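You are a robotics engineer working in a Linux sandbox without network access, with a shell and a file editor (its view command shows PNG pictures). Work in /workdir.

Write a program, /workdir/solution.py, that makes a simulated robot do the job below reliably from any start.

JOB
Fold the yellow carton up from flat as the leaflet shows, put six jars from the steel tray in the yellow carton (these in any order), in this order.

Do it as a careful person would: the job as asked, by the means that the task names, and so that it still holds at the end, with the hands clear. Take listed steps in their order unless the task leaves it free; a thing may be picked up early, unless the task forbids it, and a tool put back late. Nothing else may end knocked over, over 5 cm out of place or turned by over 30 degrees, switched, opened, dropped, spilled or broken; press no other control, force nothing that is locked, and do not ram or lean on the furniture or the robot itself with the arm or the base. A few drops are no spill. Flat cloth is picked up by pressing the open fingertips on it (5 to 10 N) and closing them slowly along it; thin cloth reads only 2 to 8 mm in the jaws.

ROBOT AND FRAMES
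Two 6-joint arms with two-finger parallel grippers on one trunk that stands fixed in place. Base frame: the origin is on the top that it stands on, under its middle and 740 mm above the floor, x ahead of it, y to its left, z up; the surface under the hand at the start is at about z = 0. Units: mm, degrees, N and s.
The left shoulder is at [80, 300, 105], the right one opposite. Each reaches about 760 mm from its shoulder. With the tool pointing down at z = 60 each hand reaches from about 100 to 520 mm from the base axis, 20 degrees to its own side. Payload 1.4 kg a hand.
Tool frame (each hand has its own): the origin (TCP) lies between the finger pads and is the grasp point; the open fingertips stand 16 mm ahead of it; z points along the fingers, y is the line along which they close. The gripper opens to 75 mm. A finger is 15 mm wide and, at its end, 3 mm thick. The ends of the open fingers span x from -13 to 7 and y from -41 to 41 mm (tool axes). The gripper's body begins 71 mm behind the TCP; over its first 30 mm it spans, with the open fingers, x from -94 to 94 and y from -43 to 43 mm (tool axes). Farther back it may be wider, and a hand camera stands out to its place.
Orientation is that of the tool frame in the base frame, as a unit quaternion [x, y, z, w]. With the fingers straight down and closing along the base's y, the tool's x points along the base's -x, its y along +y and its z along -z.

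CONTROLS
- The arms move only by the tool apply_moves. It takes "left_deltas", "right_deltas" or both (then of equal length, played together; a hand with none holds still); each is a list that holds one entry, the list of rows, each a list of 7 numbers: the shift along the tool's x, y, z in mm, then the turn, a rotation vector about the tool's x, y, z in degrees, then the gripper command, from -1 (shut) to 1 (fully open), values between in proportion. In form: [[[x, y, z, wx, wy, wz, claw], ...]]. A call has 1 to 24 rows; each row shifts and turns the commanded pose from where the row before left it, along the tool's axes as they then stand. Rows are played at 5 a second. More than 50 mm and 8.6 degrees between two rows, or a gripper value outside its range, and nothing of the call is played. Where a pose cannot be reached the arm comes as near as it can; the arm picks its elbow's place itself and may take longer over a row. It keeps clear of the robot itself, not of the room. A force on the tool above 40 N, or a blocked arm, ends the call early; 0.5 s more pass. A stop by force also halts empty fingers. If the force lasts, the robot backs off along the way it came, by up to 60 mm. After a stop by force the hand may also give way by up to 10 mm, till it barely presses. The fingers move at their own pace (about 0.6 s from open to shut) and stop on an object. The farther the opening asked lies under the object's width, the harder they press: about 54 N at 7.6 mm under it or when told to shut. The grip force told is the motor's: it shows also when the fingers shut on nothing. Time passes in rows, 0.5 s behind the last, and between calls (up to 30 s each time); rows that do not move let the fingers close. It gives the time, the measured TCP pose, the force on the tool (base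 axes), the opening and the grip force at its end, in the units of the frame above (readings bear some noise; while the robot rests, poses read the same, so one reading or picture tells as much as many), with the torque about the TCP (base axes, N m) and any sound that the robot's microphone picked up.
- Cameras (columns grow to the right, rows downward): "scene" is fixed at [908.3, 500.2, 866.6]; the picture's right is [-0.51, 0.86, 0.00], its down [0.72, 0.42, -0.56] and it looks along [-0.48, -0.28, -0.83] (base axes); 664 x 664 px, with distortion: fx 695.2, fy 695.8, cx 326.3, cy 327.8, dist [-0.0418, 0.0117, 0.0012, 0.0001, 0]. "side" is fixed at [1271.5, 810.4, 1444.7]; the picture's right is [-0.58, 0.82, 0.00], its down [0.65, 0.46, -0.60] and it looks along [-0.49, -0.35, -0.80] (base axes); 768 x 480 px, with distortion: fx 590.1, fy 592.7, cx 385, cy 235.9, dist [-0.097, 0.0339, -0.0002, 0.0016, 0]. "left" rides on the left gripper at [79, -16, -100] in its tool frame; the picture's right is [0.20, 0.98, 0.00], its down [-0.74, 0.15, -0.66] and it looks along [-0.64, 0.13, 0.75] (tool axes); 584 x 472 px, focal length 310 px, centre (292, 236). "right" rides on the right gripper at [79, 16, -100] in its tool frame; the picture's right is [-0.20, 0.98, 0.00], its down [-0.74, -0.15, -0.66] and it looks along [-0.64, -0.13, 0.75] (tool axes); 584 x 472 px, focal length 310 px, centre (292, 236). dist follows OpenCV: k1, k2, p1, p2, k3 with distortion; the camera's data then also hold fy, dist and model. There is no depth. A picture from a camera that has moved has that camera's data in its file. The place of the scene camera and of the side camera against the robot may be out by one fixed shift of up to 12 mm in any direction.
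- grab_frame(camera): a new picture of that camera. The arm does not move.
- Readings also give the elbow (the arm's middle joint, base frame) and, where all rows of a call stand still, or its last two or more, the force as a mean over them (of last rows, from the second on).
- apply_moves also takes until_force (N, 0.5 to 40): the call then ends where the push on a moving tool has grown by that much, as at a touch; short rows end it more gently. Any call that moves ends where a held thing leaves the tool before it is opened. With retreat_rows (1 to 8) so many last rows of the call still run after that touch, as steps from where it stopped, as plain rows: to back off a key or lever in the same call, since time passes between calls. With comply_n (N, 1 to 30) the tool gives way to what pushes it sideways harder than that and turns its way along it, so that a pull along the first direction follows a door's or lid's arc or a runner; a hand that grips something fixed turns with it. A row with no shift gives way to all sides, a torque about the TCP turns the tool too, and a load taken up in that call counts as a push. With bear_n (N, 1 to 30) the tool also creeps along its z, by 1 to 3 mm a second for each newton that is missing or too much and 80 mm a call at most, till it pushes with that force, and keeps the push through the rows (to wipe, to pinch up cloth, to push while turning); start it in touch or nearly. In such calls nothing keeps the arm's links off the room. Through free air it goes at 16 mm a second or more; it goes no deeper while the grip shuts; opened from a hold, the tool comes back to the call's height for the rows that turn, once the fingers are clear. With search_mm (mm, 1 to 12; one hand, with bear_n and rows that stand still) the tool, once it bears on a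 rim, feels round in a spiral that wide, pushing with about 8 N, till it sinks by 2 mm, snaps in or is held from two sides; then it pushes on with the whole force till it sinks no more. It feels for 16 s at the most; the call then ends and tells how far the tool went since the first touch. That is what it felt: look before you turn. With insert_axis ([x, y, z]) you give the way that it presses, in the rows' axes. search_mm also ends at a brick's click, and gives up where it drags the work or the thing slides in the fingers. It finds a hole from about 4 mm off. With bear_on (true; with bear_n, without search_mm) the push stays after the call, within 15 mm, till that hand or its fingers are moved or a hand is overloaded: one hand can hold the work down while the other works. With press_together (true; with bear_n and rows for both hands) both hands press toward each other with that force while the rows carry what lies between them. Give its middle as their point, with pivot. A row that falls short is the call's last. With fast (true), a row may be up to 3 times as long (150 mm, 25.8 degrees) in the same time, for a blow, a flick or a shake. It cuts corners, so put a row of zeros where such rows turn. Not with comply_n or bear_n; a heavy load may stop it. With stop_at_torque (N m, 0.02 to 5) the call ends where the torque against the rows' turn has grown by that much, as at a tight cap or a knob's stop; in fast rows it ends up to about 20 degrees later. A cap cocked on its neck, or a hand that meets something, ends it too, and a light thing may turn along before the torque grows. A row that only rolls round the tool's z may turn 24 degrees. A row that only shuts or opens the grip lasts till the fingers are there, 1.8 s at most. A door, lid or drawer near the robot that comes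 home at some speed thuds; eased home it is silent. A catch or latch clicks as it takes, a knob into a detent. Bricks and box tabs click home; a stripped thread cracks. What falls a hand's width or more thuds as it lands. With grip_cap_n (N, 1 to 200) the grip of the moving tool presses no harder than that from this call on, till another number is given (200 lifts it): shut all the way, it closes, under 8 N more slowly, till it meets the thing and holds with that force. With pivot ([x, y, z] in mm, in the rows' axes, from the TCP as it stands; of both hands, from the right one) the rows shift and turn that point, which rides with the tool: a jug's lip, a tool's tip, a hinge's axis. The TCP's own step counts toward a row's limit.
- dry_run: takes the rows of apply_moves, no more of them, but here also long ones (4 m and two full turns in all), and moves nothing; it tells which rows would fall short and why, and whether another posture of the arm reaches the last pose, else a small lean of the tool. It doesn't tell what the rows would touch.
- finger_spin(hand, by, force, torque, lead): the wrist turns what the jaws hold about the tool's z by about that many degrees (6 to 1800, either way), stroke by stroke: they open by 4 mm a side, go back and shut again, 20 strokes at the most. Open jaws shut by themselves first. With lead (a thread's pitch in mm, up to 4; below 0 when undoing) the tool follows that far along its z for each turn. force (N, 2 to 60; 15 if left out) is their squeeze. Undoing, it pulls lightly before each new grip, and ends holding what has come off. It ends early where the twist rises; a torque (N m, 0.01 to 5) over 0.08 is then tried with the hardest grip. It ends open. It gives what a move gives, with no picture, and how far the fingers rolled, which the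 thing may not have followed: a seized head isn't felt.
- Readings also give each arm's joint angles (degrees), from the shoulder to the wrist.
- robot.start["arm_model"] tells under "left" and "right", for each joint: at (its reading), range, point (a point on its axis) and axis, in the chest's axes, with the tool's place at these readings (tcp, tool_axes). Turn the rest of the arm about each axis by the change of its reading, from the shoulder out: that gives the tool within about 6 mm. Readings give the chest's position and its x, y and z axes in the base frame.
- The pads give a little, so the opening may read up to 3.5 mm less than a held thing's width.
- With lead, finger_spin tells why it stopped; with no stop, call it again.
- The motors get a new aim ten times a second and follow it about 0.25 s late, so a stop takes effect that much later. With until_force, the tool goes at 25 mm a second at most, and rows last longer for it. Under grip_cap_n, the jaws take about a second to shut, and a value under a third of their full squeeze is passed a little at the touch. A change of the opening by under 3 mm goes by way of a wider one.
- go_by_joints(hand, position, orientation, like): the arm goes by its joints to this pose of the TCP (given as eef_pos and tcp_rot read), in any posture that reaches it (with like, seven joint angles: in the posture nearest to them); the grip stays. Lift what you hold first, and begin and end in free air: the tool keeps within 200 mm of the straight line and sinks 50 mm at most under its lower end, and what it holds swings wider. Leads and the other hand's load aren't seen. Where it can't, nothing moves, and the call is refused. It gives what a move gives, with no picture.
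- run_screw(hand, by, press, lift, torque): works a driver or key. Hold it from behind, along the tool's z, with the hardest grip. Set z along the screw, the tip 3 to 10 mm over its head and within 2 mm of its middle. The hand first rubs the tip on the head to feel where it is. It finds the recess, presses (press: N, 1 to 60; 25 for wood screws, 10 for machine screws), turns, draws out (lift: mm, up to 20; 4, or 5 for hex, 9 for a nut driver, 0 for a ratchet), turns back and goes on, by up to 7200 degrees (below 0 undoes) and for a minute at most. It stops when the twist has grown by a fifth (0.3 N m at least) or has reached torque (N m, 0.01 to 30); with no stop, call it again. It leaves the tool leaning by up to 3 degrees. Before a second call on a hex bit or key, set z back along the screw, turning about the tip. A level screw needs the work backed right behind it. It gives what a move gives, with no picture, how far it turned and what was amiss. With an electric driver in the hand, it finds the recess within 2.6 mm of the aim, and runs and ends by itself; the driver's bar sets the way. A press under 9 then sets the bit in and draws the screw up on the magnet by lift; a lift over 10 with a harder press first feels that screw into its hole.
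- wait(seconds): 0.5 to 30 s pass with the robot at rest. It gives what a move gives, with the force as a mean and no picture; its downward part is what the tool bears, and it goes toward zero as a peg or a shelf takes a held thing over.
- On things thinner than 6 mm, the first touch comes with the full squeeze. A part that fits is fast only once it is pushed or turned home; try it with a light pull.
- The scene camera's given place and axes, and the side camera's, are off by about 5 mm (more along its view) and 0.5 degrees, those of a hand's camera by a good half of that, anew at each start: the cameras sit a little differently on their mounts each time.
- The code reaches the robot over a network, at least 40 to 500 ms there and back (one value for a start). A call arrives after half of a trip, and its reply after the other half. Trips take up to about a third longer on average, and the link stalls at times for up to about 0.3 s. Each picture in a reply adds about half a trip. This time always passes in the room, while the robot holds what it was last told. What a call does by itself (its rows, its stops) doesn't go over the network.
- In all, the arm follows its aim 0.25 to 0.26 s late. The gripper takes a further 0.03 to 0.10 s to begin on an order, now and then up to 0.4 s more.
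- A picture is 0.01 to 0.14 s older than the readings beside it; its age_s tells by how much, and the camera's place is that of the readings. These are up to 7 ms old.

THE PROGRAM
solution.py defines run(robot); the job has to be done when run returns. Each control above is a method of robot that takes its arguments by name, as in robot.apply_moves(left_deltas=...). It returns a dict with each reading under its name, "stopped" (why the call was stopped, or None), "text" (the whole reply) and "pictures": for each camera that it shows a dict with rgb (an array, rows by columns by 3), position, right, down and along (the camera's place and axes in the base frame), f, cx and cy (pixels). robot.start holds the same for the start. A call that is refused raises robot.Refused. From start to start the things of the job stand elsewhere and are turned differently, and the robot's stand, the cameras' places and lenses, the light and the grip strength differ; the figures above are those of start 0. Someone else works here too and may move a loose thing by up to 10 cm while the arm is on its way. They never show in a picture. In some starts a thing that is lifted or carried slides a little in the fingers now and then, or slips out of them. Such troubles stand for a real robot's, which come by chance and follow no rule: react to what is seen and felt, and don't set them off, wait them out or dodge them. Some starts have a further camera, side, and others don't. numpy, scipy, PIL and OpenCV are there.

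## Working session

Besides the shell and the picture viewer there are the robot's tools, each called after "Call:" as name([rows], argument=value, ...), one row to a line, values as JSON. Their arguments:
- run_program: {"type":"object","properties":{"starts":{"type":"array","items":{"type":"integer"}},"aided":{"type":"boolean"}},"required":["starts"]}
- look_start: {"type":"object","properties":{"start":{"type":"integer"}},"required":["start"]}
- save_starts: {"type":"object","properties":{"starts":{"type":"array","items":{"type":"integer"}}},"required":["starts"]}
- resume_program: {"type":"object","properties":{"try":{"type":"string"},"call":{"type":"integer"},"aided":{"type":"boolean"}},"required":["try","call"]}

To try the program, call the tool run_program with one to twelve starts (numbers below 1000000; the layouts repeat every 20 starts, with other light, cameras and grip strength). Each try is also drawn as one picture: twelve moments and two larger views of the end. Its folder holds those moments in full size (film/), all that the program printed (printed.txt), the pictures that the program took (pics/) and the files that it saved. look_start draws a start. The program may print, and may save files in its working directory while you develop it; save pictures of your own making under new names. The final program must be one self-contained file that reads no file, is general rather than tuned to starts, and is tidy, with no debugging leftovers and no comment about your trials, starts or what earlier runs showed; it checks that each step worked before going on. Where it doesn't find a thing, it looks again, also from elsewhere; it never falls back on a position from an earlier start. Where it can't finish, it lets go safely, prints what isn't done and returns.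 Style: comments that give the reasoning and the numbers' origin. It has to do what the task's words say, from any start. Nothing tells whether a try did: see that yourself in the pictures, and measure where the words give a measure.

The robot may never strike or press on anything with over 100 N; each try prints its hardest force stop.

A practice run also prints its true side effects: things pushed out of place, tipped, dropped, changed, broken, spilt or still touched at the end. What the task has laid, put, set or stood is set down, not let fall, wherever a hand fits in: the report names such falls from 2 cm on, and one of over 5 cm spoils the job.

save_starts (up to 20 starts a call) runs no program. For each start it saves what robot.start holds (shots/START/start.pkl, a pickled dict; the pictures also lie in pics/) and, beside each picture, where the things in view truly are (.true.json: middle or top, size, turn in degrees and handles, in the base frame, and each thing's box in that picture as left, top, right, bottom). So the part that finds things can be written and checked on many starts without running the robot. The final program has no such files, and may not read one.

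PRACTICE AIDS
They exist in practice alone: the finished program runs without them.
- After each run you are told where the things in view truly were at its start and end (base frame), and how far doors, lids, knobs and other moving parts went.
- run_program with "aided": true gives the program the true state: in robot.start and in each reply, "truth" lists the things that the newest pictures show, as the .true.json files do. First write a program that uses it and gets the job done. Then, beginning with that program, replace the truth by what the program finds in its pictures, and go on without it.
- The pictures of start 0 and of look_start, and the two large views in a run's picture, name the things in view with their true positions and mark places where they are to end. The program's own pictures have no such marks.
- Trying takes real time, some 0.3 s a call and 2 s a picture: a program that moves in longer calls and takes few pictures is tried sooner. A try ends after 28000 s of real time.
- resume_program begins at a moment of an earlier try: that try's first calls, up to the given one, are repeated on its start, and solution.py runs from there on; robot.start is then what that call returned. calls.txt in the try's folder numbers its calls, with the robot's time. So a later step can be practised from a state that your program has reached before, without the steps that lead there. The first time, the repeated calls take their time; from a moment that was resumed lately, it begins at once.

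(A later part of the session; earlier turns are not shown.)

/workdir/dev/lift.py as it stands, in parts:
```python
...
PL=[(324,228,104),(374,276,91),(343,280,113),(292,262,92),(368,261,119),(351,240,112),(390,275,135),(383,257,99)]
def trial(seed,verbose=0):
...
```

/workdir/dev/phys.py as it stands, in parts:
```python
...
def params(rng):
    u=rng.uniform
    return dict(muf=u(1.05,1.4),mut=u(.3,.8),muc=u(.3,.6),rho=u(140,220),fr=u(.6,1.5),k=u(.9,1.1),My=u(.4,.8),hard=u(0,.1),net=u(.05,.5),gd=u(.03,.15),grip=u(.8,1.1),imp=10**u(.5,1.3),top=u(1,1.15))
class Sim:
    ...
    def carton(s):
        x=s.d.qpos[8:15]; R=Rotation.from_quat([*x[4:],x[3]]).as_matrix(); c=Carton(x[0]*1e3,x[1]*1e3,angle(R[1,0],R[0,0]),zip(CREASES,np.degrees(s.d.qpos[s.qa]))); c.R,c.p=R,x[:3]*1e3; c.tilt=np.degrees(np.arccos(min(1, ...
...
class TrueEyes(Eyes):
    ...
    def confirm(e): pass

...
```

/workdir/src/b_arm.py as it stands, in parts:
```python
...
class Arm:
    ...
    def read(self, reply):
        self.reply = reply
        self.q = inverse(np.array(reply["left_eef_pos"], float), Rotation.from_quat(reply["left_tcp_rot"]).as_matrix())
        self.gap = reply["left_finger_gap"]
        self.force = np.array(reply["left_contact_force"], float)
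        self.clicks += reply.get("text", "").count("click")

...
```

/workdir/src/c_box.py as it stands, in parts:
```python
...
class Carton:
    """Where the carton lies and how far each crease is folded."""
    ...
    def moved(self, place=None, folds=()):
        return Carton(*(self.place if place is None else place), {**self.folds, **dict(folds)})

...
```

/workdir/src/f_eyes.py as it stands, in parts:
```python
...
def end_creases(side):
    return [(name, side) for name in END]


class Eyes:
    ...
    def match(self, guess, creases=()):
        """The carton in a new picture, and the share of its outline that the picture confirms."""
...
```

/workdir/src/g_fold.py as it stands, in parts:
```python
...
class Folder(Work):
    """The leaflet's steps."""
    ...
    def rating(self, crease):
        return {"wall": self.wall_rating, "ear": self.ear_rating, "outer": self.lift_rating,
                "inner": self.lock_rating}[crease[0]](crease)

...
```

```bash
cd /workdir && cat dev/hook.py dev/mock.py dev/phys.py dev/lift.py; cat S L
```

```text
# ======== dev hooks
import pickle, os, time, traceback, sys
np.set_printoptions(precision=1, suppress=True, linewidth=200)
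T0=time.time(); LOG=None; H={}; cv2.setNumThreads(1)
def log(*a):
    global LOG
    if LOG is None: LOG=open('log.txt','a')
    print(*a,file=LOG,flush=True)
NAMES={'front wall':('wall',1),'back wall':('wall',-1)}
for _n,_u in (('left',1),('right',-1)):
    NAMES.update({f'{_n} front ear':('ear',_u,1),f'{_n} back ear':('ear',_u,-1),f'{_n} outer wall':('outer',_u),f'{_n} wall top':('top',_u),f'{_n} inner wall':('inner',_u)})
def short(k): return k[0][0]+''.join('+' if x>0 else '-' for x in k[1:])
def fstr(f): return ' '.join(f'{short(k)}{f[k]:.0f}' for k in CREASES if k in f and abs(f[k])>2.5)
def ii(v): return str(np.round(v).astype(int).tolist()).replace(' ','')
def truth_of(things):
    T={t['name'].replace('yellow carton','').strip():t for t in things or []}
    if '' not in T: return None
    return np.array([*T['']['centre'][:2],wrap(T['']['yaw']-180.)]),{NAMES[k]:t['now'] for k,t in T.items() if k in NAMES},T['']['centre'][2],T['']['tilt']
def tstr(t): return f"| {ii(t[0])}"+(f' z{t[2]:.0f}' if t[2]>2.5 else '')+(f' T{t[3]}' if t[3] else '')+' '+fstr(t[1]) if t else ''
def dump(name,o):
    with open(name,'ab') as fh: pickle.dump(o,fh)
def estate():
    e=H.get('eyes'); d={k:v for k,v in vars(e).items() if k not in('arm','view','carton')} if e else {}
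    if e and hasattr(e,'carton'): d['carton']=(e.carton.place,e.carton.folds)
    return d
class Spy:
    def __init__(s,r): s.r=r; s.start=r.start; s.n=0; s.last=r.start; s.Refused=getattr(r,'Refused',ZeroDivisionError); s.prev=None
    def __getattr__(s,name):
        def f(**k):
            a=H['arm']; st=dict(n=s.n,aim_q=s.prev,zero=a.zero,shift=a.shift,eyes=estate(),locked=set(getattr(H.get('folder'),'clicked',())),home=getattr(H.get('packer'),'home',None))
            dump('state.pkl',st)
            o=getattr(s.r,name)(**k); s.n+=1; s.last=o
            if name=='grab_frame':
                if 'pictures' in o:
                    p=dict(o['pictures'][k['camera']]); p['rgb']=cv2.imencode('.jpg',p['rgb'][:,:,::-1],[1,97,cv2.IMWRITE_JPEG_SAMPLING_FACTOR,cv2.IMWRITE_JPEG_SAMPLING_FACTOR_444])[1]
                    dump('shots.pkl',dict(st,cam=k['camera'],n=s.n,pic=p,q=a.q,gap=a.gap,truth=o.get('truth')))
            else:
                c=a.clicks; a.read(o); a.clicks=c; s.prev=(a.aim_q,a.aim_gap) if not o['stopped'] else (a.q,a.aim_gap)
                fr=[x for x in traceback.extract_stack()[:-1] if x.name not in('play','wait','f','<module>','<lambda>','g')]
                extra=[l[:110] for l in o['text'].split('\n') if l and not l.startswith(('left_','right_','chest','clock','left joints allow','right joints allow'))]
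                if H.get('end') and o.get('truth'): log(s.n,section(a,o),*[x[-60:] for x in extra if 'so far' not in x]); return o
                log(s.n,f"{o['clock']:.0f}s",fr[-1].name,ii(a.now.p),'e'+ii(a.now.p-a.aim.p),'f'+ii(a.force),f'g{a.gap}',tstr(truth_of(o.get('truth'))),*extra)
            return o
        return f
def section(a,o):
    t=truth_of(o['truth']); side=H['end']; old=H.setdefault('tf',{}); old.update(t[1]); c=Carton(*(t[0]+H['off']),{**dict.fromkeys(CREASES,0.),**old})
    for k in end_creases(side): c.folds[k]=float(old.get(k,0))
    Rz=rot(Z,c.place[2]); loc=lambda p:(p-[*c.place[:2],0])@Rz; h=c.hinge(('outer',side)); inn=c.hinge(('inner',side)); out,up=inn.flap(c.folds['inner',side])
    w=a.now; ax=-(Rz.T@w.R[:,2]); lean=angle(ax[2],ax@h.out); sg=np.sign((Rz.T@w.R[:,1])@h.flap(lean)[1])
    tips=[loc(w.p+w.R@[0,f*sg*a.gap/2,TIP])-[0,0,t[2]-1.5] for f in(-1,1)]
    p0=H.setdefault('p0',c.place.copy()); e=Rz.T@(w.p-a.aim.p)
    S=' '.join(f"{n}(r{(p-inn.point)@out:.0f} n{-(p-inn.point)@up:.0f})" for n,p in zip('AB',tips))
    return f"o{c.folds['outer',side]:.0f} t{c.folds['top',side]:.0f} i{c.folds['inner',side]:.0f} L{lean:.0f} g{a.gap:.0f}/{o['left_grasp_force']:.0f} {S} Ax{-(tips[0]-h.point)@h.out:.0f} z{tips[0][2]:.0f} e[{-e@h.out:.0f},{e[2]:.0f}] in{-(Rz.T@np.r_[(c.place-p0)[:2],0])@h.out:.0f}"+(f' T{t[3]}' if t[3] else '')
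def wrapm(cls,name,after=None,before=None):
    f=getattr(cls,name)
    def g(self,*a,**k):
        if before: before(self,*a)
        t=time.process_time()
        try: r=f(self,*a,**k)
        except Trouble as e:
            if not getattr(e,'seen',0): log('  TROUBLE',name,e); e.seen=1
            raise
        if after: after(self,r,time.process_time()-t,*a)
        return r
    setattr(cls,name,g)
def _match(e,r,dt,guess,creases=()):
    c,sh=r; o=H['spy'].last; t=truth_of(o.get('truth')); d=''
    if t:
        off=c.place-t[0]; off[2]=wrap(off[2]); off=off-H.get('off',0)
        d='err'+ii(off)+' '+' '.join(f'{short(k)}:{c.folds[k]-v:.0f}' for k,v in t[1].items() if abs(c.folds[k]-v)>5)
        J=np.array([x['centre'][:2] for x in o['truth'] if x['name']=='jar'])
        if 'packer' in H and len(J) and len(e.jars): d+=' jars '+' '.join(ii(j)+ii(j-J[norm(J-j).argmin()]-H.get('off',np.zeros(3))[:2]) for j in e.jars)+str([(x['centre'],x['tilt']) for x in o['truth'] if x['name']=='jar' and x['tilt']>3] or '')
    log(f'  {H["spy"].n} see',ii(c.place),fstr(c.folds) if creases else '',f'sh{sh:.2f} j{len(e.jars)} moved{ii(c.place-guess.place)} {dt:.1f}s',d)
def _survey(e,r,dt):
    t=truth_of(H['spy'].last.get('truth')) or truth_of(H['spy'].start.get('truth'))
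    if t: H['off']=e.off=(e.carton.place-t[0])*[1,1,0]
    log('SURVEY',e.carton.place,'off',H.get('off'),'zero',e.arm.zero,e.arm.shift,e.errors,'edge',round(e.edge),'leaf',e.leaflet,'tray',e.tray,len(e.jars),f'{dt:.1f}s')
wrapm(Eyes,'match',_match); wrapm(Eyes,'survey',_survey)
for _c,_ns in ((Folder,'raise_wall fold_ear lift_end lock_end'),(Work,'push carry'),(Packer,'draw_tray return_tray move_jar')):
    for _n in _ns.split(): wrapm(_c,_n,before=lambda s,*a,_n=_n: log('>>',_n,*[short(x) if isinstance(x,tuple) else ii(x) if isinstance(x,np.ndarray) and x.ndim==1 else '' for x in a],f'@{H["spy"].n} cpu{time.process_time():.0f}'))
wrapm(Work,'bring',lambda s,r,dt,*a: log('  style',r,'cost',a[0](s.carton.place[None])[0].round()))
wrapm(Packer,'take_stock',lambda s,r,dt,*a: log('  tray',ii(s.eyes.tray),'packed',len(s.packed())))
wrapm(Packer,'plan_jar',lambda s,r,dt,*a: log('  plan tilt',round(np.degrees(np.arccos(-r[0].R[2,2]))),'slot',ii(r[2].p),'top',round(r[1][-1].p[2]),f'{dt:.1f}s'))
wrapm(Work,'shove',before=lambda s,*a: log('  shove',ii(a[0]),ii(a[2])))
def _sec(s,side,*a): H['end']=side; H.pop('p0',None); H['tf']={}
def _unsec(*a): H['end']=None
wrapm(Folder,'roll_end',before=_sec); wrapm(Work,'let_go',before=_unsec); wrapm(Arm,'withdraw',before=_unsec)
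def load_all(name):
    L=[]
    with open(name,'rb') as fh:
        try:
            while 1: L.append(pickle.load(fh))
        except EOFError: return L
def run(robot):
    spy=H['spy']=Spy(robot); arm=H['arm']=Arm(spy); eyes=H['eyes']=Eyes(arm); spy.prev=(arm.aim_q,arm.aim_gap)
    try:
        folder=H['folder']=Folder(arm,eyes)
        if spy.start['clock']>0:
            RESUME=H['resume']=min(RESUMES,key=lambda r:abs(spy.start['clock']-[float(l.split()[1]) for l in open(f'/workdir/runs/{r[0]}/calls.txt') if l.split()[0]==str(r[1])][0]))
            h=[h for h in load_all(f'/workdir/runs/{RESUME[0]}/state.pkl') if h['n']==RESUME[1]][0]
            spy.n=h['n']; spy.prev=(arm.aim_q,arm.aim_gap)=h['aim_q']; arm.zero,arm.shift=h['zero'],h['shift']; vars(eyes).update(h['eyes']); eyes.carton=Carton(*eyes.carton[0],eyes.carton[1])
            folder.clicked=h['locked']|globals().get('LOCKED',set()); H['off']=getattr(eyes,'off',np.zeros(3)); log('resumed',RESUME,ii(arm.now.p-arm.aim.p))
            globals().get('first',lambda *a:0)(arm,eyes,folder)
        else: eyes.survey()
        folder.fold(); log('FOLDED')
        H['packer']=Packer(arm,eyes); H['packer'].pack(); log('DONE')
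    except Exception as e:
        log('FAIL',[(x.name,x.lineno) for x in traceback.extract_tb(e.__traceback__)[1:] if x.name not in('g','<lambda>')],repr(e))
    log('real',round(time.time()-T0),'cpu',round(time.process_time()))
# kinematic mock: perfect eyes, things do as planned
import sys,os,pickle,json
os.environ['OPENBLAS_NUM_THREADS']='1'
import numpy as np,cv2
from scipy.spatial.transform import Rotation as Rot
src=open('/workdir/solution.py').read()
for st in eval('np.r_['+sys.argv[1]+']'):
    os.makedirs(f'/tmp/mock/{st}',exist_ok=True); os.chdir(f'/tmp/mock/{st}'); os.system('rm -f *')
    G={}; exec(compile(src,'/workdir/solution.py','exec'),G); G['dump']=lambda *a:0; t0=G['time'].process_time()
    d=pickle.load(open(f'/workdir/shots/{st}/start.pkl','rb')); T=sum([json.load(open(f'/workdir/shots/{st}/pics/000_{c}.true.json'))['things'] for c in ('scene','side')],[])
    E=G['Eyes']; H=G['H']; rng=np.random.default_rng(st+100*int(os.environ.get('SEED',0))); noise=float(os.environ.get('NOISE',0))
    class W: pass
    w=W(); w.carton=G['Carton'](*G['truth_of'](T)[0]); l=[t for t in T if t['name']=='leaflet'][0]; w.leaflet=np.r_[l['centre'][:2],G['wrap'](l['yaw']-180)]
    w.jars=np.unique([t['centre'][:2] for t in T if t['name']=='jar'],axis=0); c,size,a=cv2.minAreaRect(w.jars.astype('f4')); w.tray=np.r_[c,(a+90*(size[0]<size[1]))%180]
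    placed=G['placed']; m0=E.match; sh0=G['Work'].shove; ps0=G['plan_shove']
    def plan_shove(place,spots,gy,*a):
        o=ps0(place,spots,gy,*a); w.next=o[3] if gy<100 else None; return o
    def shove(s,*a):
        sh0(s,*a)
        if w.next is not None:
            on=G['Block'](w.tray,G['TRAY']).distance(np.c_[w.jars,[0]*6])<0; new=w.next+noise*rng.normal(size=3)*[1,1,.6]
            w.jars[on]=placed(np.c_[w.jars[on]-w.tray[:2],[0]*on.sum()]@G['rot']([0,0,1],w.tray[2]),new[None])[0,:,:2]; w.tray=new
    G['Work'].shove=shove; G['plan_shove']=plan_shove
    def match(e,guess,creases=()):
        if guess is not getattr(w,'guess',0) and guess is not e.carton:
            w.carton=w.carton.moved(None if np.allclose(guess.place,e.carton.place) else guess.place+noise*rng.normal(size=3)*[1,1,.6],{k:guess.folds[k] for k in creases})
        w.guess=guess
        return m0(e,guess,creases)
    E.match=match
    def render(cam,r):
        p=dict(d['pictures'][cam])
        if cam=='scene': p['dist']=[0]*5
        else:
            R0=Rot.from_quat(d['left_tcp_rot']).as_matrix(); M=r.R@R0.T; p['position']=r.p+M@(np.array(p['position'])-d['left_eef_pos'])
            for k in('right','down','along'): p[k]=M@p[k]
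        v=G['View'](p,None); h,wd=p['rgb'].shape[:2]; px=np.stack(np.meshgrid(np.arange(wd),np.arange(h)),-1); g=v.ground(px)
        im=np.where((g[...,1]<376)[...,None],np.uint8([110,120,120]),np.uint8([120,40,50])).astype('u1').copy()
        def poly(P,col,line=0):
            P=np.vstack([np.linspace(a,b,12) for a,b in zip(P,np.roll(P,-1,0))]); P=P[(P-v.place)@v.axes[:,2]>30]
            if len(P)>2:
                o=[np.round(v.pixels(P)*16).astype('i4')]; cv2.polylines(im,o,True,col,2,8,4) if line else cv2.fillPoly(im,o,col,8,4)
        poly(placed([[-210,96,0],[210,96,0],[210,-57,265],[-210,-57,265]],w.leaflet[None])[0],(220,220,200)); poly(placed(G['TRAY_CORNERS']+[0,0,3],w.tray[None])[0],(50,50,50),1)
        for c,n in zip(*G['faces'](w.carton)): poly(c,tuple(map(int,np.array([220,170,30])*(0.6+0.3*abs(n[2])))))
        for j in w.jars:
            for z in (90,94,98,101,104): poly(np.array([[j[0]+26.5*np.cos(a),j[1]+26.5*np.sin(a),z] for a in np.arange(0,6.28,.3)]),(180,40,35))
        p['rgb']=im; return p
    class R:
        start=d
        def __init__(s): s.p=np.array(d['left_eef_pos']); s.R=Rot.from_quat(d['left_tcp_rot']).as_matrix(); s.o=dict(d); s.o['text']=''; s.o['stopped']=None; s.held=None
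        def apply_moves(s,left_deltas,**k):
            e=w
            for r in left_deltas[0]:
                if np.linalg.norm(r[:3])>50 or np.linalg.norm(r[3:6])>8.6: raise RuntimeError(f'row too long {np.round(r,1)}')
                s.p=s.p+s.R@r[:3]; s.R=s.R@G['from_rotvec'](r[3:6]); dist=np.linalg.norm(e.jars-s.p[:2],axis=1)
                if s.held is not None: e.jars=e.jars.copy(); e.jars[s.held]=s.p[:2]
                if r[6]>0: s.held=None
                elif s.held is None and dist.min()<5 and 80<s.p[2]<100: s.held=dist.argmin()
            s.o=dict(s.o); s.o.update({'text':'heard: click' if k.get('grip_cap_n')==10 else '','left_eef_pos':s.p+[0,0,max(0,19-s.p[2]) if s.o['clock']<8 else 0],'left_tcp_rot':Rot.from_matrix(s.R).as_quat(),'left_finger_gap':max(8 if s.held is None else 52,(r[6]+1)*37.5),'clock':s.o['clock']+0.2*len(left_deltas[0])+0.8}); return s.o
        def grab_frame(s,camera): return dict(s.o,pictures={camera:render(camera,s)})
        def wait(s,seconds): s.o['clock']+=seconds; return s.o
    r=R(); G['run'](r)
    t=open('log.txt').read(); L=t.split('\n')
    ab={'push':'P','carry':'C','raise_wall':'w','fold_ear':'e','lift_end':'l','lock_end':'k','draw_tray':'T','return_tray':'R'}
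    print(st,f"{r.o['clock']:.0f}s cpu{G['time'].process_time()-t0:.0f}",''.join(ab.get(l.split()[1],'') if l.startswith('>>') else ' '+l.split()[2] if 'plan tilt' in l else '!' if 'TROUBLE' in l else '' for l in L),t[t.find('FAIL'):].split('\n')[0][-230:] if 'FAIL' in t else 'ok',flush=True)
# my own physics model of the left arm, fingers and carton (from measured numbers)
import os; os.environ['OPENBLAS_NUM_THREADS']='1'
import glob,mujoco
for f in sorted(glob.glob('/workdir/src/[a-y]_*.py')): exec(compile(open(f).read(),f,'exec'))
def S(v,k=.001): return ' '.join(f'{x*k:.6f}' for x in np.ravel(v))
def xml(P,place):
    assets=[]; 
    def mesh(name,pts,extra): assets.append(f'<mesh name="{name}" vertex="{S(pts)}"/>'); return f'<geom type="mesh" mesh="{name}" {extra}/>'
    c=Carton(0,0,0); card='class="card"'
    def box(lo,hi,extra=card): lo,hi=np.minimum(lo,hi),np.maximum(lo,hi); return f'<geom type="box" pos="{S((lo+hi)/2)}" size="{S((hi-lo)/2)}" {extra}/>'
    def body(k,parent,kids=''):
        h=c.hinge(k); n='_'.join(map(str,k)); card='class="card"'+(' contype="7"' if k[0] in('inner','top') else ''); pts=np.array(OUTLINES[k[0]],float)@[h.along,h.out]
        if k[0]=='ear': g=mesh(n,np.vstack([pts-1.5*Z,pts+1.5*Z]),card)
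        else:
            if k[0]=='inner': pts=np.array([(-87.5,0),(87.5,INNER)])@[h.along,h.out]
            g=box(pts.min(0)-1.5*Z,pts.max(0)+1.5*Z,card)
        if k[0]=='inner':
            for v in SIDES: t=np.array(TAB,float)@[v*h.along,h.out]; g+=box(t.min(0)-1.5*Z,t.max(0)+1.5*Z)
        return f'<body name="{n}" pos="{S(h.point-parent)}"><joint name="{n}" axis="{S(np.cross(h.out,h.up),1)}" damping="{.0002 if k[0]=="ear" else .001}" armature="4e-5" frictionloss="{.0005 if k[0]=="ear" else .002}"/>{g}{kids}</body>'
    pt=lambda k:c.hinge(k).point; o=np.zeros(3); a=lambda *x:np.array(x,float)
    fl=box(a(-122,-90,0),a(122,90,3))+box(a(-130.5,-91.5,0),a(130.5,91.5,3),'mass="0" contype="2" conaffinity="0"')
    for u in SIDES:
        fl+=box(a(u*126.7,-90,0),a(u*130.5,90,3))+box(a(u*122,-30.4,0),a(u*126.7,30.4,3))+''.join(box(a(u*122,v*67,0),a(u*126.7,v*90,3)) for v in SIDES)
        fl+=body(('outer',u),o,body(('top',u),pt(('outer',u)),body(('inner',u),pt(('top',u)))))
        fl+=body(('wall',u),o,''.join(body(('ear',w,u),pt(('wall',u))) for w in SIDES))
    fing=''
    for s in SIDES:
        pts=[(x,s*y,z) for xs,z,th in(((-8,7),14,3),((-45,7),-35,14),((-60,7),-62,16)) for x in xs for y in(1,th)]
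        fx=f'contype="0" conaffinity="4" priority="2" solimp=".99 .99 .001" friction="{P["muf"]} 0 0"'
        pad=''.join(f'<geom type="capsule" size=".0015" fromto="{S([x,s*1.5,14.5,x2,s*1.5,-45])}" mass="0" {fx}/>' for x,x2 in((-6.5,-40),(5.5,5.5)))
        fing+=f'<body name="f{s}" gravcomp="1"><joint name="f{s}" type="slide" axis="0 {s} 0" armature=".5" damping="60" range="0 .0376" solreflimit=".004 1" solimplimit=".999 .999 .001"/>'+mesh(f'f{s}',pts,'mass=".05" '+fx)+pad+'</body>'
    balls=''.join(f'<geom type="sphere" pos="{S(b[:3])}" size="{b[3]*.0009}" mass="0" contype="0" conaffinity="4"/>' for b in np.c_[BALLS[:,:2],np.minimum(BALLS[:,2],-88),BALLS[:,3]])
    J=lambda i,ax:f'<joint name="j{i}" axis="{ax}" armature="{.03 if i<3 else .003}" damping="{5 if i<3 else 1.5}" frictionloss="{P["fr"]*(.5 if i<3 else .06)}"/>'
    I=lambda m,p:f'<inertial mass="{m}" pos="{S(p)}" diaginertia=".002 .002 .002"/>'
    B=lambda p:f'<body gravcomp="1" pos="{S(p)}">'
    armx=(B(BASE)+J(0,'0 0 -1')+I(.3,o)+B([20,0,105])+J(1,'0 1 0')+I(1.4,[0,0,130])+B([0,0,264])+J(2,'0 1 0')+I(1,[120,0,50])+B([245,0,60])+J(3,'0 1 0')+I(.4,o)+B([0,0,-74])+J(4,'1 0 0')+I(.3,o)+B(o)+J(5,'0 0 1')+I(.6,[0,0,-60])+
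      f'<body name="tcp" gravcomp="1" pos="{S(DOWN@WRIST_TO_TCP)}" quat="0 0 1 0">'+I(.01,o)+balls+fing+'</body>'*7)
    return f'''<mujoco><compiler angle="radian"/><option timestep=".002" integrator="implicitfast" cone="elliptic" impratio="{P["imp"]}" tolerance="1e-6"/>
<default><geom solref=".004 1" solimp=".997 .997 .001"/><default class="card"><geom density="{P['rho']}" friction="{P['muc']} 0 0" contype="5" conaffinity="1"/></default></default>
<asset>{''.join(assets)}</asset><worldbody><geom type="box" pos=".4 -.124 -.02" size=".6 .5 .02" contype="4" conaffinity="2" priority="1" friction="{P['mut']} 0 0"/>{armx}
<body name="floor" pos="{S([*place[:2],0])}" euler="0 0 {np.radians(place[2])}"><freejoint/>{fl}</body></worldbody>
<equality><joint joint1="f1" joint2="f-1" solref=".004 1" solimp=".995 .995 .001"/></equality>
<actuator>{''.join(f'<position joint="j{i}" kp="{k*P["k"]}"/>' for i,k in enumerate(STIFFNESS))}<position joint="f1" kp="28400" forcerange="-108 108"/></actuator></mujoco>'''
Q0=np.array([0,0,90,90,90,0.])
def params(rng):
    u=rng.uniform
    return dict(muf=u(1.05,1.4),mut=u(.3,.8),muc=u(.3,.6),rho=u(140,220),fr=u(.6,1.5),k=u(.9,1.1),My=u(.4,.8),hard=u(0,.1),net=u(.05,.5),gd=u(.03,.15),grip=u(.8,1.1),imp=10**u(.5,1.3),top=u(1,1.15))
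class Sim:
    Refused=ZeroDivisionError
    def __init__(s,P,carton,q):
        s.P=P; m=s.m=mujoco.MjModel.from_xml_string(xml(P,carton.place)); d=s.d=mujoco.MjData(m)
        s.j=np.array([m.joint('_'.join(map(str,k))).id for k in CREASES]); s.qa=m.jnt_qposadr[s.j]; s.fa=m.joint('floor').qposadr[0] if 0 else 8
        rest=np.array([carton.folds[k] for k in CREASES]); d.qpos[s.qa]=np.radians(rest); s.mx=13+np.maximum(rest,0)/.6; s.off=np.zeros(len(rest))
        for i,k in enumerate(CREASES):
            if k[0]=='outer' and rest[i]>30: s.mx[i]=93; s.off[i]=rest[i]-48
        s.My=P['My']*.001*np.array([{'wall':255,'ear':48,'outer':185,'top':180*P['top'],'inner':178}[k[0]] for k in CREASES])
        s.q=np.array(q,float); s.p,s.R=forward(s.q); d.qpos[:6]=d.ctrl[:6]=np.radians(s.q-Q0); d.qpos[6:8]=d.ctrl[6]=.0375; s.gap=75.; s.cap=200; s.clicked=set(); s.heard=''; s.hard=0; s.film=[]
        s.fid=[m.body(n).id for n in('tcp','f1','f-1')]; s.run([],[],.3); s.start=s.reply()
    def carton(s):
        x=s.d.qpos[8:15]; R=Rotation.from_quat([*x[4:],x[3]]).as_matrix(); c=Carton(x[0]*1e3,x[1]*1e3,angle(R[1,0],R[0,0]),zip(CREASES,np.degrees(s.d.qpos[s.qa]))); c.R,c.p=R,x[:3]*1e3; c.tilt=np.degrees(np.arccos(min(1,R[2,2]))); return c
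    def force(s):
        mujoco.mj_rnePostConstraint(s.m,s.d); return s.d.cfrc_ext[s.fid,3:].sum(0)
    def run(s,qs,gs,T):
        m,d,P=s.m,s.d,s.P; Q=np.radians(np.array([s.q]+qs)-Q0); G=[s.gap]+gs; tt=np.arange(0,T,.01); tq=np.arange(len(Q))*.2+.16
        C=np.column_stack([np.interp(tt,tq,Q[:,i]) for i in range(6)]); GG=np.array(G)[np.clip(np.ceil((tt-P['gd'])/.2).astype(int),0,len(gs))] if P['gd']>.09 else np.interp(tt,tq-.16+P['gd'],G)
        F=min(s.cap,54*P['grip']); m.actuator_forcerange[6]=[-2*F,108]
        for n in range(len(tt)):
            th=np.degrees(d.qpos[s.qa]); s.mx=np.maximum(s.mx,th); rest=.6*(s.mx-13)+s.off; rng=s.mx-rest; s.off+=.6*np.minimum(0,th-rest+rng)*.05
            m.jnt_stiffness[s.j]=s.My*(1+P['hard']*(s.mx-13)/90)/np.radians(rng); m.qpos_spring[s.qa]=np.radians(rest)
            d.ctrl[:6]=C[n]; d.ctrl[6]+=np.clip(GG[n]/2000-(.004 if GG[n]<.01 else 0)-d.ctrl[6],-.00062,.00062); d.ctrl[6]=max(d.ctrl[6],d.qpos[6]-.0045); mujoco.mj_step(m,d,5)
            if n%5==0:
                for u in SIDES:
                    o,t,i=(th[CREASES.index(k)] for k in end_creases(u))
                    if u not in s.clicked and o>86 and t>(79 if P.get('strict') else 63) and abs(t+i-180)<2: s.clicked.add(u); s.heard+=' heard: click, click'; s.tclick=d.time
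                s.fs=.6*getattr(s,'fs',0)+.4*s.force(); f=norm(s.fs); s.hard=max(s.hard,f)
                if n%20==0 and hasattr(s,'spy'): s.spy(s)
                if f>40 and qs: s.q=np.degrees(d.qpos[:6])+Q0; s.p,s.R=forward(s.q); return f'in row {int(tt[n]/.2)+1}: force'
        if qs: s.q,s.gap=qs[-1],gs[-1]
    def reply(s,stop=None):
        p,R=forward(np.degrees(s.d.qpos[:6])+Q0); t=(stop or '')+s.heard; s.heard=''
        return dict(left_eef_pos=p,left_tcp_rot=Rotation.from_matrix(R).as_quat(),left_finger_gap=s.d.qpos[6]*2000,left_contact_force=s.force(),left_grasp_force=-s.d.actuator_force[6]/2,text=t,stopped=stop,clock=s.d.time)
    def apply_moves(s,left_deltas,grip_cap_n=None):
        s.cap=grip_cap_n or s.cap; qs,gs=[],[]
        for r in left_deltas[0]:
            s.p=s.p+s.R@r[:3]; s.R=s.R@from_rotvec(r[3:6]); qs.append(inverse(s.p,s.R)); gs.append((r[6]+1)*37.5)
        stop=s.run(qs,gs,.2*len(qs)+.5); s.run([],[],s.P['net']*.5+.5*bool(stop)); return s.reply(stop)
    def wait(s,seconds): s.run([],[],min(seconds,1)); return s.reply()
    def section(s,side):
        c=s.carton(); loc=lambda p:(p-c.p)@c.R; h=c.hinge(('outer',side)); inn=c.hinge(('inner',side)); out,up=inn.flap(c.folds['inner',side])
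        p,R=forward(np.degrees(s.d.qpos[:6])+Q0); ax=-c.R.T@R[:,2]; lean=angle(ax[2],ax@h.out); sg=np.sign((c.R.T@R[:,1])@h.flap(lean)[1]); g=s.d.qpos[6]*2000
        tips=[loc(p+R@[0,f*sg*g/2,TIP]) for f in(-1,1)]; p0=s.__dict__.setdefault('p0',c.p); F=c.R.T@-s.force()
        T=' '.join(f"{n}(r{(p-inn.point)@out:.0f} n{-(p-inn.point)@up:.0f})" for n,p in zip('AB',tips))
        return f"{s.d.time:.1f} o{c.folds['outer',side]:.0f} t{c.folds['top',side]:.0f} i{c.folds['inner',side]:.0f} L{lean:.0f} g{g:.0f} {T} Ax{-(tips[0]-h.point)@h.out:.0f} z{tips[0][2]:.0f} F[{-F@h.out:.0f},{-F[2]:.0f}] in{-(c.R.T@(c.p-p0))@h.out:.0f}"+(f' T{c.tilt:.0f}' if c.tilt>1 else '')
class TrueEyes(Eyes):
    def __init__(e,arm,sim,rng,noise):
        e.arm,e.sim,e.rng,e.noise=arm,sim,rng,noise; e.jars=np.zeros((0,2)); e.leaflet=np.array([360,-130.,0]); e.tray=np.array([740,200,0.]); e.edge=376; e.look(None)
    def look(e,guess,creases=()):
        c=e.sim.carton(); n=e.rng.normal; e.carton=Carton(*(c.place+e.noise*n(size=3)*[1.5,1.5,.6]),{k:v+e.noise*1.5*n()*(v>5) for k,v in c.folds.items()})
    def confirm(e): pass

def contacts(s):
    o={}; f=np.zeros(6)
    for i,c in enumerate(s.d.contact):
        mujoco.mj_contactForce(s.m,s.d,i,f); k=s.m.body(s.m.geom_bodyid[c.geom1]).name+'/'+s.m.body(s.m.geom_bodyid[c.geom2]).name; o[k]=o.get(k,0)+f[0]
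    return ' '.join(f'{k}:{v:.1f}' for k,v in o.items() if v>.05)
# Monte Carlo of lift_end
import sys,time; exec(open('/workdir/dev/phys.py').read())
if os.environ.get('X'): exec(open(os.environ['X']).read())
NOISE=float(os.environ.get('NOISE',1)); END0=eval(os.environ.get('END','(0,0,0)'))
PL=[(324,228,104),(374,276,91),(343,280,113),(292,262,92),(368,261,119),(351,240,112),(390,275,135),(383,257,99)]
def trial(seed,verbose=0):
    rng=np.random.default_rng(seed); P=params(rng); u=rng.uniform
    f={k:{'wall':u(77,81),'ear':u(80,85),'outer':u(44,51)}.get(k[0],0) for k in CREASES}; f.update(zip(end_creases(1),END0))
    sim=Sim(P,Carton(*PL[seed%len(PL)],f),[-20,5,80,70,90,0]); arm=Arm(sim); arm.shift=NOISE*rng.normal(size=3)*[1.5,1.5,0]; arm.shift[2]=dz=float(os.environ['DZ']) if 'DZ' in os.environ else np.linspace(-10,10,11)[seed//8%11]
    eyes=TrueEyes(arm,sim,rng,NOISE); F=Folder(arm,eyes); F.bring=lambda rate:rate(F.carton.place[None])[1][0]; L=[]; p0=sim.carton().place
    def sec(s): c=s.carton(); return f"{s.d.time:.1f} d{(c.place-p0)[1]:.0f} "+' '.join(f'{k[0][0]}{c.folds[k]:.0f}' for k in end_creases(1))+f' g{s.d.qpos[6]*2000:.0f} T{c.tilt:.0f}'
    sim.spy=lambda s:L.append(sec(s)+' '+' '.join(x for x in contacts(s).split() if re.search(r'(^|/)(f-?1|tcp)',x))); am=sim.apply_moves; C=[]
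    def g(**k): o=am(**k); C.append(sec(sim)+o['text']); return o
    sim.apply_moves=g
    try: F.lift_end(('outer',1))
    except Trouble as e: C.append(str(e))
    if verbose: print('\n'.join(L[int(os.environ.get("A",10)):int(os.environ.get("B",45)):verbose]))
    c=sim.carton(); return seed,c.folds['outer',1]>42 and c.folds['top',1]<10,dz,C
if __name__=='__main__':
    if len(sys.argv)>2: trial(int(sys.argv[1]),int(sys.argv[2]))
    else:
        import multiprocessing as mp; R=mp.Pool(2).map(trial,eval('np.r_['+sys.argv[1]+']'),1)
        for dz in sorted({r[2] for r in R}):
            Q=[r for r in R if r[2]==dz]; print(dz,sum(r[1] for r in Q),'/',len(Q),' | '.join(' '.join([c for c in r[3] if re.search(' g[234] ',c)][:1] and [c for c in r[3] if re.search(' g[234] ',c)][0].split()[1:4] or ['-'])+'!'*(not r[1]) for r in Q))
#!/bin/bash
# one-line story of each start of the latest run
r=${1:-$(ls /workdir/runs | tail -1 | cut -c1-3)}
python3 - $r <<'P'
import sys,glob,re
ab={'push':'P','carry':'C','raise_wall':'w','fold_ear':'e','lift_end':'l','lock_end':'k','draw_tray':'T','return_tray':'R','move_jar':'j','right_jar':'U'}
for d in sorted(glob.glob(f'/workdir/runs/{sys.argv[1]}_*')):
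    o=''; 
    for l in open(d+'/log.txt'):
        w=l.split()
        if l.startswith('>>'): o+=' '+ab.get(w[1],w[1])+(re.search(r'@(\d+)',l)[1])
        elif 'TROUBLE' in l: o+='!('+' '.join(w[2:])[:40]+')'
        elif 'click' in l: o+='*'*l.count('click')
        elif 'stopped' in l: o+='~' if 'left the tool' in l else '#'
        elif 'heard' in l: o+='{'+l.split('heard:')[1].strip()[:12]+'}'
        elif w and w[0] in('DONE','FAIL','real','FOLDED'): o+=' '+(l.strip()[-100:])
    print(d.split('/')[-1],o)
P
#!/bin/bash
# L start [from] [to] [width]: log of the latest run of that start, calls from..to
d=$(ls -d /workdir/runs/${R:-*}_start$1 | tail -1)
awk -v a=${2:-0} -v b=${3:-9999} '{ if ($1 ~ /^[0-9]+$/) n=$1; if (n>=a && n<=b) print }' $d/log.txt | cut -c1-${4:-200} | sed 's/  */ /g; s/stopped in row/STOP/; s/(left hand): //; s/; the commanded.*//'
```

```bash
cd /workdir && python3 - <<'P'
s=open('dev/phys.py').read()
s=s.replace("    def confirm(e): pass\n","    def confirm(e): pass\n    def match(e,guess,creases=()):\n        c=e.sim.carton(); return guess.moved(c.place+e.noise*e.rng.normal(size=3)*[1.5,1.5,.6]),0.9\n")
open('dev/phys.py','w').write(s)
P
time python3 dev/lift.py 0:88
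```

```text
-10.0 0 / 8 d-12 o24 t10! | -! | -! | -! | d-16 o21 t13! | d-18 o23 t12! | -! | -!
-8.0 2 / 8 d-5 o35 t1 | -! | -! | -! | d-12 o23 t11! | d-11 o31 t5 | -! | -!
-6.0 3 / 8 d-15 o19 t15! | -! | d-5 o36 t1 | -! | d-5 o36 t1 | d-8 o35 t1 | -! | -!
-4.0 2 / 8 d-14 o21 t14! | -! | -! | -! | d-9 o32 t4 | d-7 o35 t2 | -! | -!
-2.0 3 / 8 d-6 o36 t0 | -! | -! | -! | d-4 o37 t0 | d-7 o35 t0 | -! | -!
0.0 3 / 8 d-9 o36 t2 | -! | -! | -! | d-6 o37 t1 | d-7 o36 t2 | -! | -!
2.0 4 / 8 d-4 o37 t0 | -! | d-5 o37 t0 | d-3 o38 t0! | d-4 o35 t3 | d-7 o37 t0 | -! | -!
4.0 4 / 8 d-5 o37 t0 | -! | d-7 o36 t1 | d-5 o36 t2! | d-5 o36 t1 | d-5 o35 t2 | -! | -!
6.0 4 / 8 d-10 o34 t2 | -! | d-7 o36 t1 | d-5 o36 t1! | d-6 o37 t0 | d-7 o36 t1 | -! | -!
8.0 1 / 8 d-21 o12 t12! | -! | d-12 o19 t18! | d-9 o36 t1! | d-6 o36 t0 | d-13 o29 t8! | -! | -!
10.0 0 / 8 d-28 o10 t15! | -! | d-14 o24 t14! | d-21 o13 t14! | d-17 o18 t20! | d-21 o21 t17! | -! | -!
real	0m57.958s
user	1m51.855s
sys	0m0.371s
```

```bash
cd /workdir && cat > /tmp/t.py <<'P'
import sys; sys.argv=['x']; __name__='m'
exec(open('/workdir/dev/lift.py').read())
for s in (41,42,43,46,47): print(PL[s%8],trial(s)[3])
rng=np.random.default_rng(0); P=params(rng)
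f={k:{'wall':79,'ear':82,'outer':48}.get(k[0],0) for k in CREASES}; f.update(zip(end_creases(1),END0))
sim=Sim(P,Carton(*PL[0],f),[-20,5,80,70,90,0]); arm=Arm(sim); eyes=TrueEyes(arm,sim,rng,0); F=Folder(arm,eyes)
pl=PLACES.reshape(-1,3); c,ch=F.rating(('outer',1))(pl)
print((c<350).sum(),(c<100).sum(), np.isfinite(c).sum())
g=pl[c<350]
for yaw in np.unique(g[:,2]): q=g[g[:,2]==yaw]; print(yaw,len(q),q[:,0].min(),q[:,0].max(),q[:,1].min(),q[:,1].max(), c[(pl[:,2]==yaw)].min().round())
print(F.rating(('outer',1))(np.array(PL,float)))
P
python3 /tmp/t.py
```

```text
(374, 276, 91) ['5.7 d0 o-1 t-0 i-0 g75 T0', '6.7 d0 o-1 t-0 i-0 g75 T0', "a pose is out of the arm's reach"]
(343, 280, 113) ['5.7 d0 o-1 t-0 i-0 g75 T0', '9.0 d0 o-1 t-0 i-0 g75 T0', "a pose is out of the arm's reach"]
(292, 262, 92) ['5.7 d0 o-1 t-0 i-0 g75 T0', '6.7 d0 o-1 t-0 i-0 g75 T0', "a pose is out of the arm's reach"]
(390, 275, 135) ['5.8 d0 o0 t0 i-0 g75 T0', '9.4 d0 o0 t0 i-0 g75 T0', "a pose is out of the arm's reach"]
(383, 257, 99) ['5.8 d0 o-1 t-0 i-0 g75 T0', '8.2 d0 o-1 t-0 i-0 g75 T0', "a pose is out of the arm's reach"]
163 58 260
105.0 21 290.0 400.0 220.0 230.0 189.0
112.5 61 310.0 440.0 230.0 270.0 0.0
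120.0 57 330.0 420.0 240.0 300.0 0.0
127.5 24 360.0 400.0 270.0 320.0 83.0
(array([240.6686128 ,          inf, 484.53102532,          inf,
        18.38049353,   2.59858688,          inf,          inf]), array([1, 0, 1, 0, 1, 1, 0, 0]))
```

```bash
cd /workdir && sed -i 's/^PL=.*/PL=[(350,245,112),(380,255,113),(400,262,112),(368,261,119),(351,250,116),(390,275,120),(380,290,126),(340,228,106)]/' dev/lift.py && time python3 dev/lift.py 0:88
```

```text
-10.0 1 / 8 d-12 o25 t10! | d-12 o26 t8! | d-11 o24 t11! | d-8 o32 t3 | d-16 o22 t12! | d-14 o27 t8! | d-11 o22 t12! | d-12 o30 t6!
-8.0 5 / 8 d-5 o35 t1 | d-9 o34 t2 | d-13 o23 t11! | d-9 o34 t2 | d-8 o31 t4 | d-14 o25 t10! | d-10 o22 t13! | d-10 o32 t3
-6.0 7 / 8 d-15 o18 t16! | d-7 o35 t1 | d-5 o36 t1 | d-8 o33 t3 | d-5 o36 t1 | d-7 o35 t1 | d-9 o33 t2 | d-7 o35 t1
-4.0 5 / 8 d-13 o22 t13! | d-8 o35 t1 | d-8 o36 t1 | d-9 o29 t8! | d-9 o32 t4 | d-7 o35 t2 | d-10 o25 t11! | d-7 o34 t3
-2.0 5 / 8 d-6 o36 t0 | d-8 o36 t1 | d-12 o24 t12! | d-10 o31 t6 | d-4 o37 t0 | d-6 o35 t0 | d-9 o26 t10! | d-11 o27 t10!
0.0 8 / 8 d-9 o35 t2 | d-8 o35 t2 | d-5 o36 t0 | d-5 o36 t1 | d-6 o37 t1 | d-6 o35 t2 | d-8 o37 t0 | d-5 o36 t1
2.0 8 / 8 d-4 o37 t0 | d-5 o37 t0 | d-5 o37 t0 | d-3 o37 t0 | d-4 o35 t2 | d-7 o37 t0 | d-7 o36 t1 | d-4 o37 t0
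4.0 8 / 8 d-5 o37 t0 | d-4 o37 t0 | d-7 o36 t1 | d-6 o36 t1 | d-4 o36 t0 | d-5 o35 t2 | d-6 o37 t0 | d-7 o36 t1
6.0 8 / 8 d-11 o32 t5 | d-7 o35 t1 | d-8 o36 t1 | d-8 o36 t1 | d-7 o36 t0 | d-9 o35 t1 | d-7 o33 t4 | d-4 o36 t0
8.0 1 / 8 d-21 o12 t12! | d-16 o24 t13! | d-13 o19 t19! | d-16 o18 t20! | d-6 o36 t0 | d-13 o16 t21! | d-10 o33 t4! | d-18 o13 t23!
10.0 0 / 8 d-28 o9 t12! | d-23 o12 t17! | d-14 o24 t14! | d-28 o9 t11! | d-20 o12 t21! | d-20 o12 t19! | d-24 o11 t12! | d-17 o15 t22!
real	0m56.059s
user	1m49.328s
sys	0m0.346s
```

```bash
cd /workdir && cat dev/catches.py; python3 dev/catches.py lift_end 029 028 026 025| cut -c1-220; DZ=-2 python3 dev/lift.py 2 1 | cut -c1-170
```

```text
import glob,re,sys,numpy as np
for d in sorted(sum([glob.glob(f'/workdir/runs/{r}_*') for r in sys.argv[2:]],[])):
    L=open(d+'/log.txt').read().split('\n'); idx=[i for i,l in enumerate(L) if l.startswith('>> '+sys.argv[1])]; out=[]
    for i in idx:
        j=next((k for k in range(i+1,len(L)) if re.match(r'\d+ \d+s bend',L[k]) or L[k].startswith(('>> lift','>> lock','>> raise','>> fold'))),None)
        if j is None or L[j].startswith('>>'): continue
        while 'g2.' not in L[j] and 'g1.' not in L[j] and 'bend' in L[j+1]: j+=1
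        k=max(k for k in range(i,j) if 'approach' in L[k]); P=lambda l:np.array(eval(re.search(r'\| (\[[^]]*\])',l)[1])); sd=L[i].split()[2]
        F=lambda l:' '.join(re.findall(rf' ([{"oti" if sd[0]=="o" else "w"}])\{sd[1]}(-?\d+)',l).__repr__().replace("'",'').replace(', ','').replace('(','').replace('[','').replace(']','').split(')'))
        st=next(L[m].split()[1] for m in range(k,i,-1) if 'style' in L[m])
        out.append(f"s{st} {P(L[k]).tolist()} d{(P(L[j])-P(L[k])).tolist()} {F(L[j])}> {F(L[j+1])}".replace(', ',','))
    print(d.split('/')[-1],' | '.join(out[:3]))
025_start0 
025_start11 
025_start12 
025_start17 
025_start3 
025_start8 
026_start0 s12 [312,268,-72] d[-1,-5,-1] o32 t3 > o92 t3  | s10 [390,275,135] d[-2,3,-1] o34 > o93 
026_start11 s12 [383,257,-81] d[1,-6,0] o32 t4 > o91 t4  | s10 [351,310,144] d[-35,-30,-12] t10 i39 > i12  | s10 [361,347,161] d[-106,-14,-20] t14 i86 > i37 
026_start12 s10 [307,273,-53] d[0,7,0] o57 > o50  | s10 [349,253,121] d[0,7,0] o34 > o92 
026_start3 s13 [374,276,-89] d[2,-22,0] o14 t15 i6 > o59 t30 i7  | s13 [372,251,-89] d[1,-10,0] o36 t8 i-3 > o90 t8 i-3  | s10 [390,240,113] d[1,5,0] o56 > o50 
026_start8 s13 [292,262,-88] d[0,-13,-1] o26 t10 > o87 t9  | s10 [397,303,144] d[-1,0,-1] o34 > o92 
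2.2 d-0 o-1 t-0 i-0 g75 T0 
2.3 d-0 o-1 t-0 i-0 g75 T0 
2.5 d0 o-1 t-0 i-0 g75 T0 
2.7 d0 o-1 t-0 i-0 g75 T0 
2.9 d0 o-1 t-0 i-0 g75 T0 
3.1 d0 o-1 t-0 i-0 g75 T0 
3.3 d0 o-1 t-0 i-0 g75 T0 
3.5 d0 o-1 t-0 i-0 g75 T0 
3.7 d0 o-1 t-0 i-0 g75 T0 
3.9 d0 o-1 t-0 i-0 g75 T0 
4.1 d0 o-1 t-0 i-0 g75 T0 
4.3 d0 o-1 t-0 i-0 g75 T0 
4.5 d0 o-1 t-0 i-0 g75 T0 
4.7 d0 o-1 t-0 i-0 g75 T0 
4.9 d0 o-1 t-0 i-0 g75 T0 
5.1 d-4 o1 t1 i1 g62 T0 inner_1/f1:0.1
5.3 d-9 o3 t2 i2 g49 T1 inner_1/f1:0.1
5.5 d-12 o3 t2 i2 g38 T4 inner_1/f1:0.1
5.7 d-14 o5 t4 i4 g28 T4 f1/inner_1:1.0
5.9 d-15 o8 t8 i7 g16 T5 f1/inner_1:1.1 f-1/outer_1:1.1
6.1 d-13 o18 t18 i-0 g3 T3 f1/outer_1:7.4 f1/top_1:17.6 f1/inner_1:0.8 f-1/outer_1:25.0
6.3 d-10 o28 t9 i-1 g3 T1 f1/outer_1:23.1 f1/top_1:25.7 f1/inner_1:3.4 f-1/outer_1:50.7 f-1/inner_1:1.1
6.5 d-10 o29 t8 i-0 g3 T1 f1/outer_1:21.9 f1/top_1:24.0 f1/inner_1:6.3 f-1/outer_1:47.1 f-1/top_1:1.2 f-1/inner_1:4.4
6.7 d-10 o30 t8 i-0 g3 T1 f1/outer_1:21.4 f1/top_1:23.8 f1/inner_1:7.0 f-1/outer_1:45.9 f-1/top_1:1.6 f-1/inner_1:5.2
6.8 d-10 o30 t8 i-0 g3 T1 f1/outer_1:21.3 f1/top_1:23.7 f1/inner_1:7.2 f-1/outer_1:45.5 f-1/top_1:1.7 f-1/inner_1:5.4
6.9 d-10 o30 t8 i-0 g3 T1 f1/outer_1:21.2 f1/top_1:23.7 f1/inner_1:7.3 f-1/outer_1:45.3 f-1/top_1:1.8 f-1/inner_1:5.5
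7.1 d-9 o30 t8 i-0 g3 T1 f1/outer_1:21.1 f1/top_1:23.7 f1/inner_1:7.4 f-1/outer_1:45.6 f-1/top_1:1.7 f-1/inner_1:5.5
7.3 d-9 o35 t7 i-0 g3 T1 f1/outer_1:20.7 f1/top_1:23.5 f1/inner_1:8.3 f-1/outer_1:43.5 f-1/top_1:2.4 f-1/inner_1:6.6
7.5 d-12 o42 t7 i-0 g3 T2 f1/outer_1:20.1 f1/top_1:23.2 f1/inner_1:8.9 f-1/outer_1:42.7 f-1/top_1:2.7 f-1/inner_1:7.2
7.7 d-14 o49 t7 i-0 g3 T2 f1/outer_1:20.1 f1/top_1:23.3 f1/inner_1:9.0 f-1/outer_1:42.5 f-1/top_1:2.7 f-1/inner_1:7.3
7.9 d-15 o56 t7 i-0 g3 T1 f1/outer_1:19.9 f1/top_1:23.3 f1/inner_1:9.1 f-1/outer_1:42.4 f-1/top_1:2.7 f-1/inner_1:7.4
8.1 d-17 o64 t7 i-0 g3 T1 f1/outer_1:19.8 f1/top_1:23.4 f1/inner_1:9.2 f-1/outer_1:42.4 f-1/top_1:2.7 f-1/inner_1:7.4
8.3 d-18 o70 t8 i-0 g3 T0 f1/outer_1:20.3 f1/top_1:23.9 f1/inner_1:8.1 f-1/outer_1:44.4 f-1/top_1:2.1 f-1/inner_1:6.3
8.5 d-18 o77 t9 i-0 g3 T0 f1/outer_1:21.1 f1/top_1:24.8 f1/inner_1:6.5 f-1/outer_1:47.8 f-1/top_1:0.8 f-1/inner_1:4.1
8.7 d-18 o84 t9 i-0 g3 T0 f1/outer_1:20.8 f1/top_1:24.7 f1/inner_1:6.9 f-1/outer_1:47.4 f-1/top_1:1.0 f-1/inner_1:4.5Traceback (most recent call last):
  File "/workdir/dev/catches.py", line 3, in <module>
    L=open(d+'/log.txt').read().split('\n'); idx=[i for i,l in enumerate(L) if l.startswith('>> '+sys.argv[1])]; out=[]
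      ~~~~^^^^^^^^^^^^^^
FileNotFoundError: [Errno 2] No such file or directory: '/workdir/runs/028_start0/log.txt'
```

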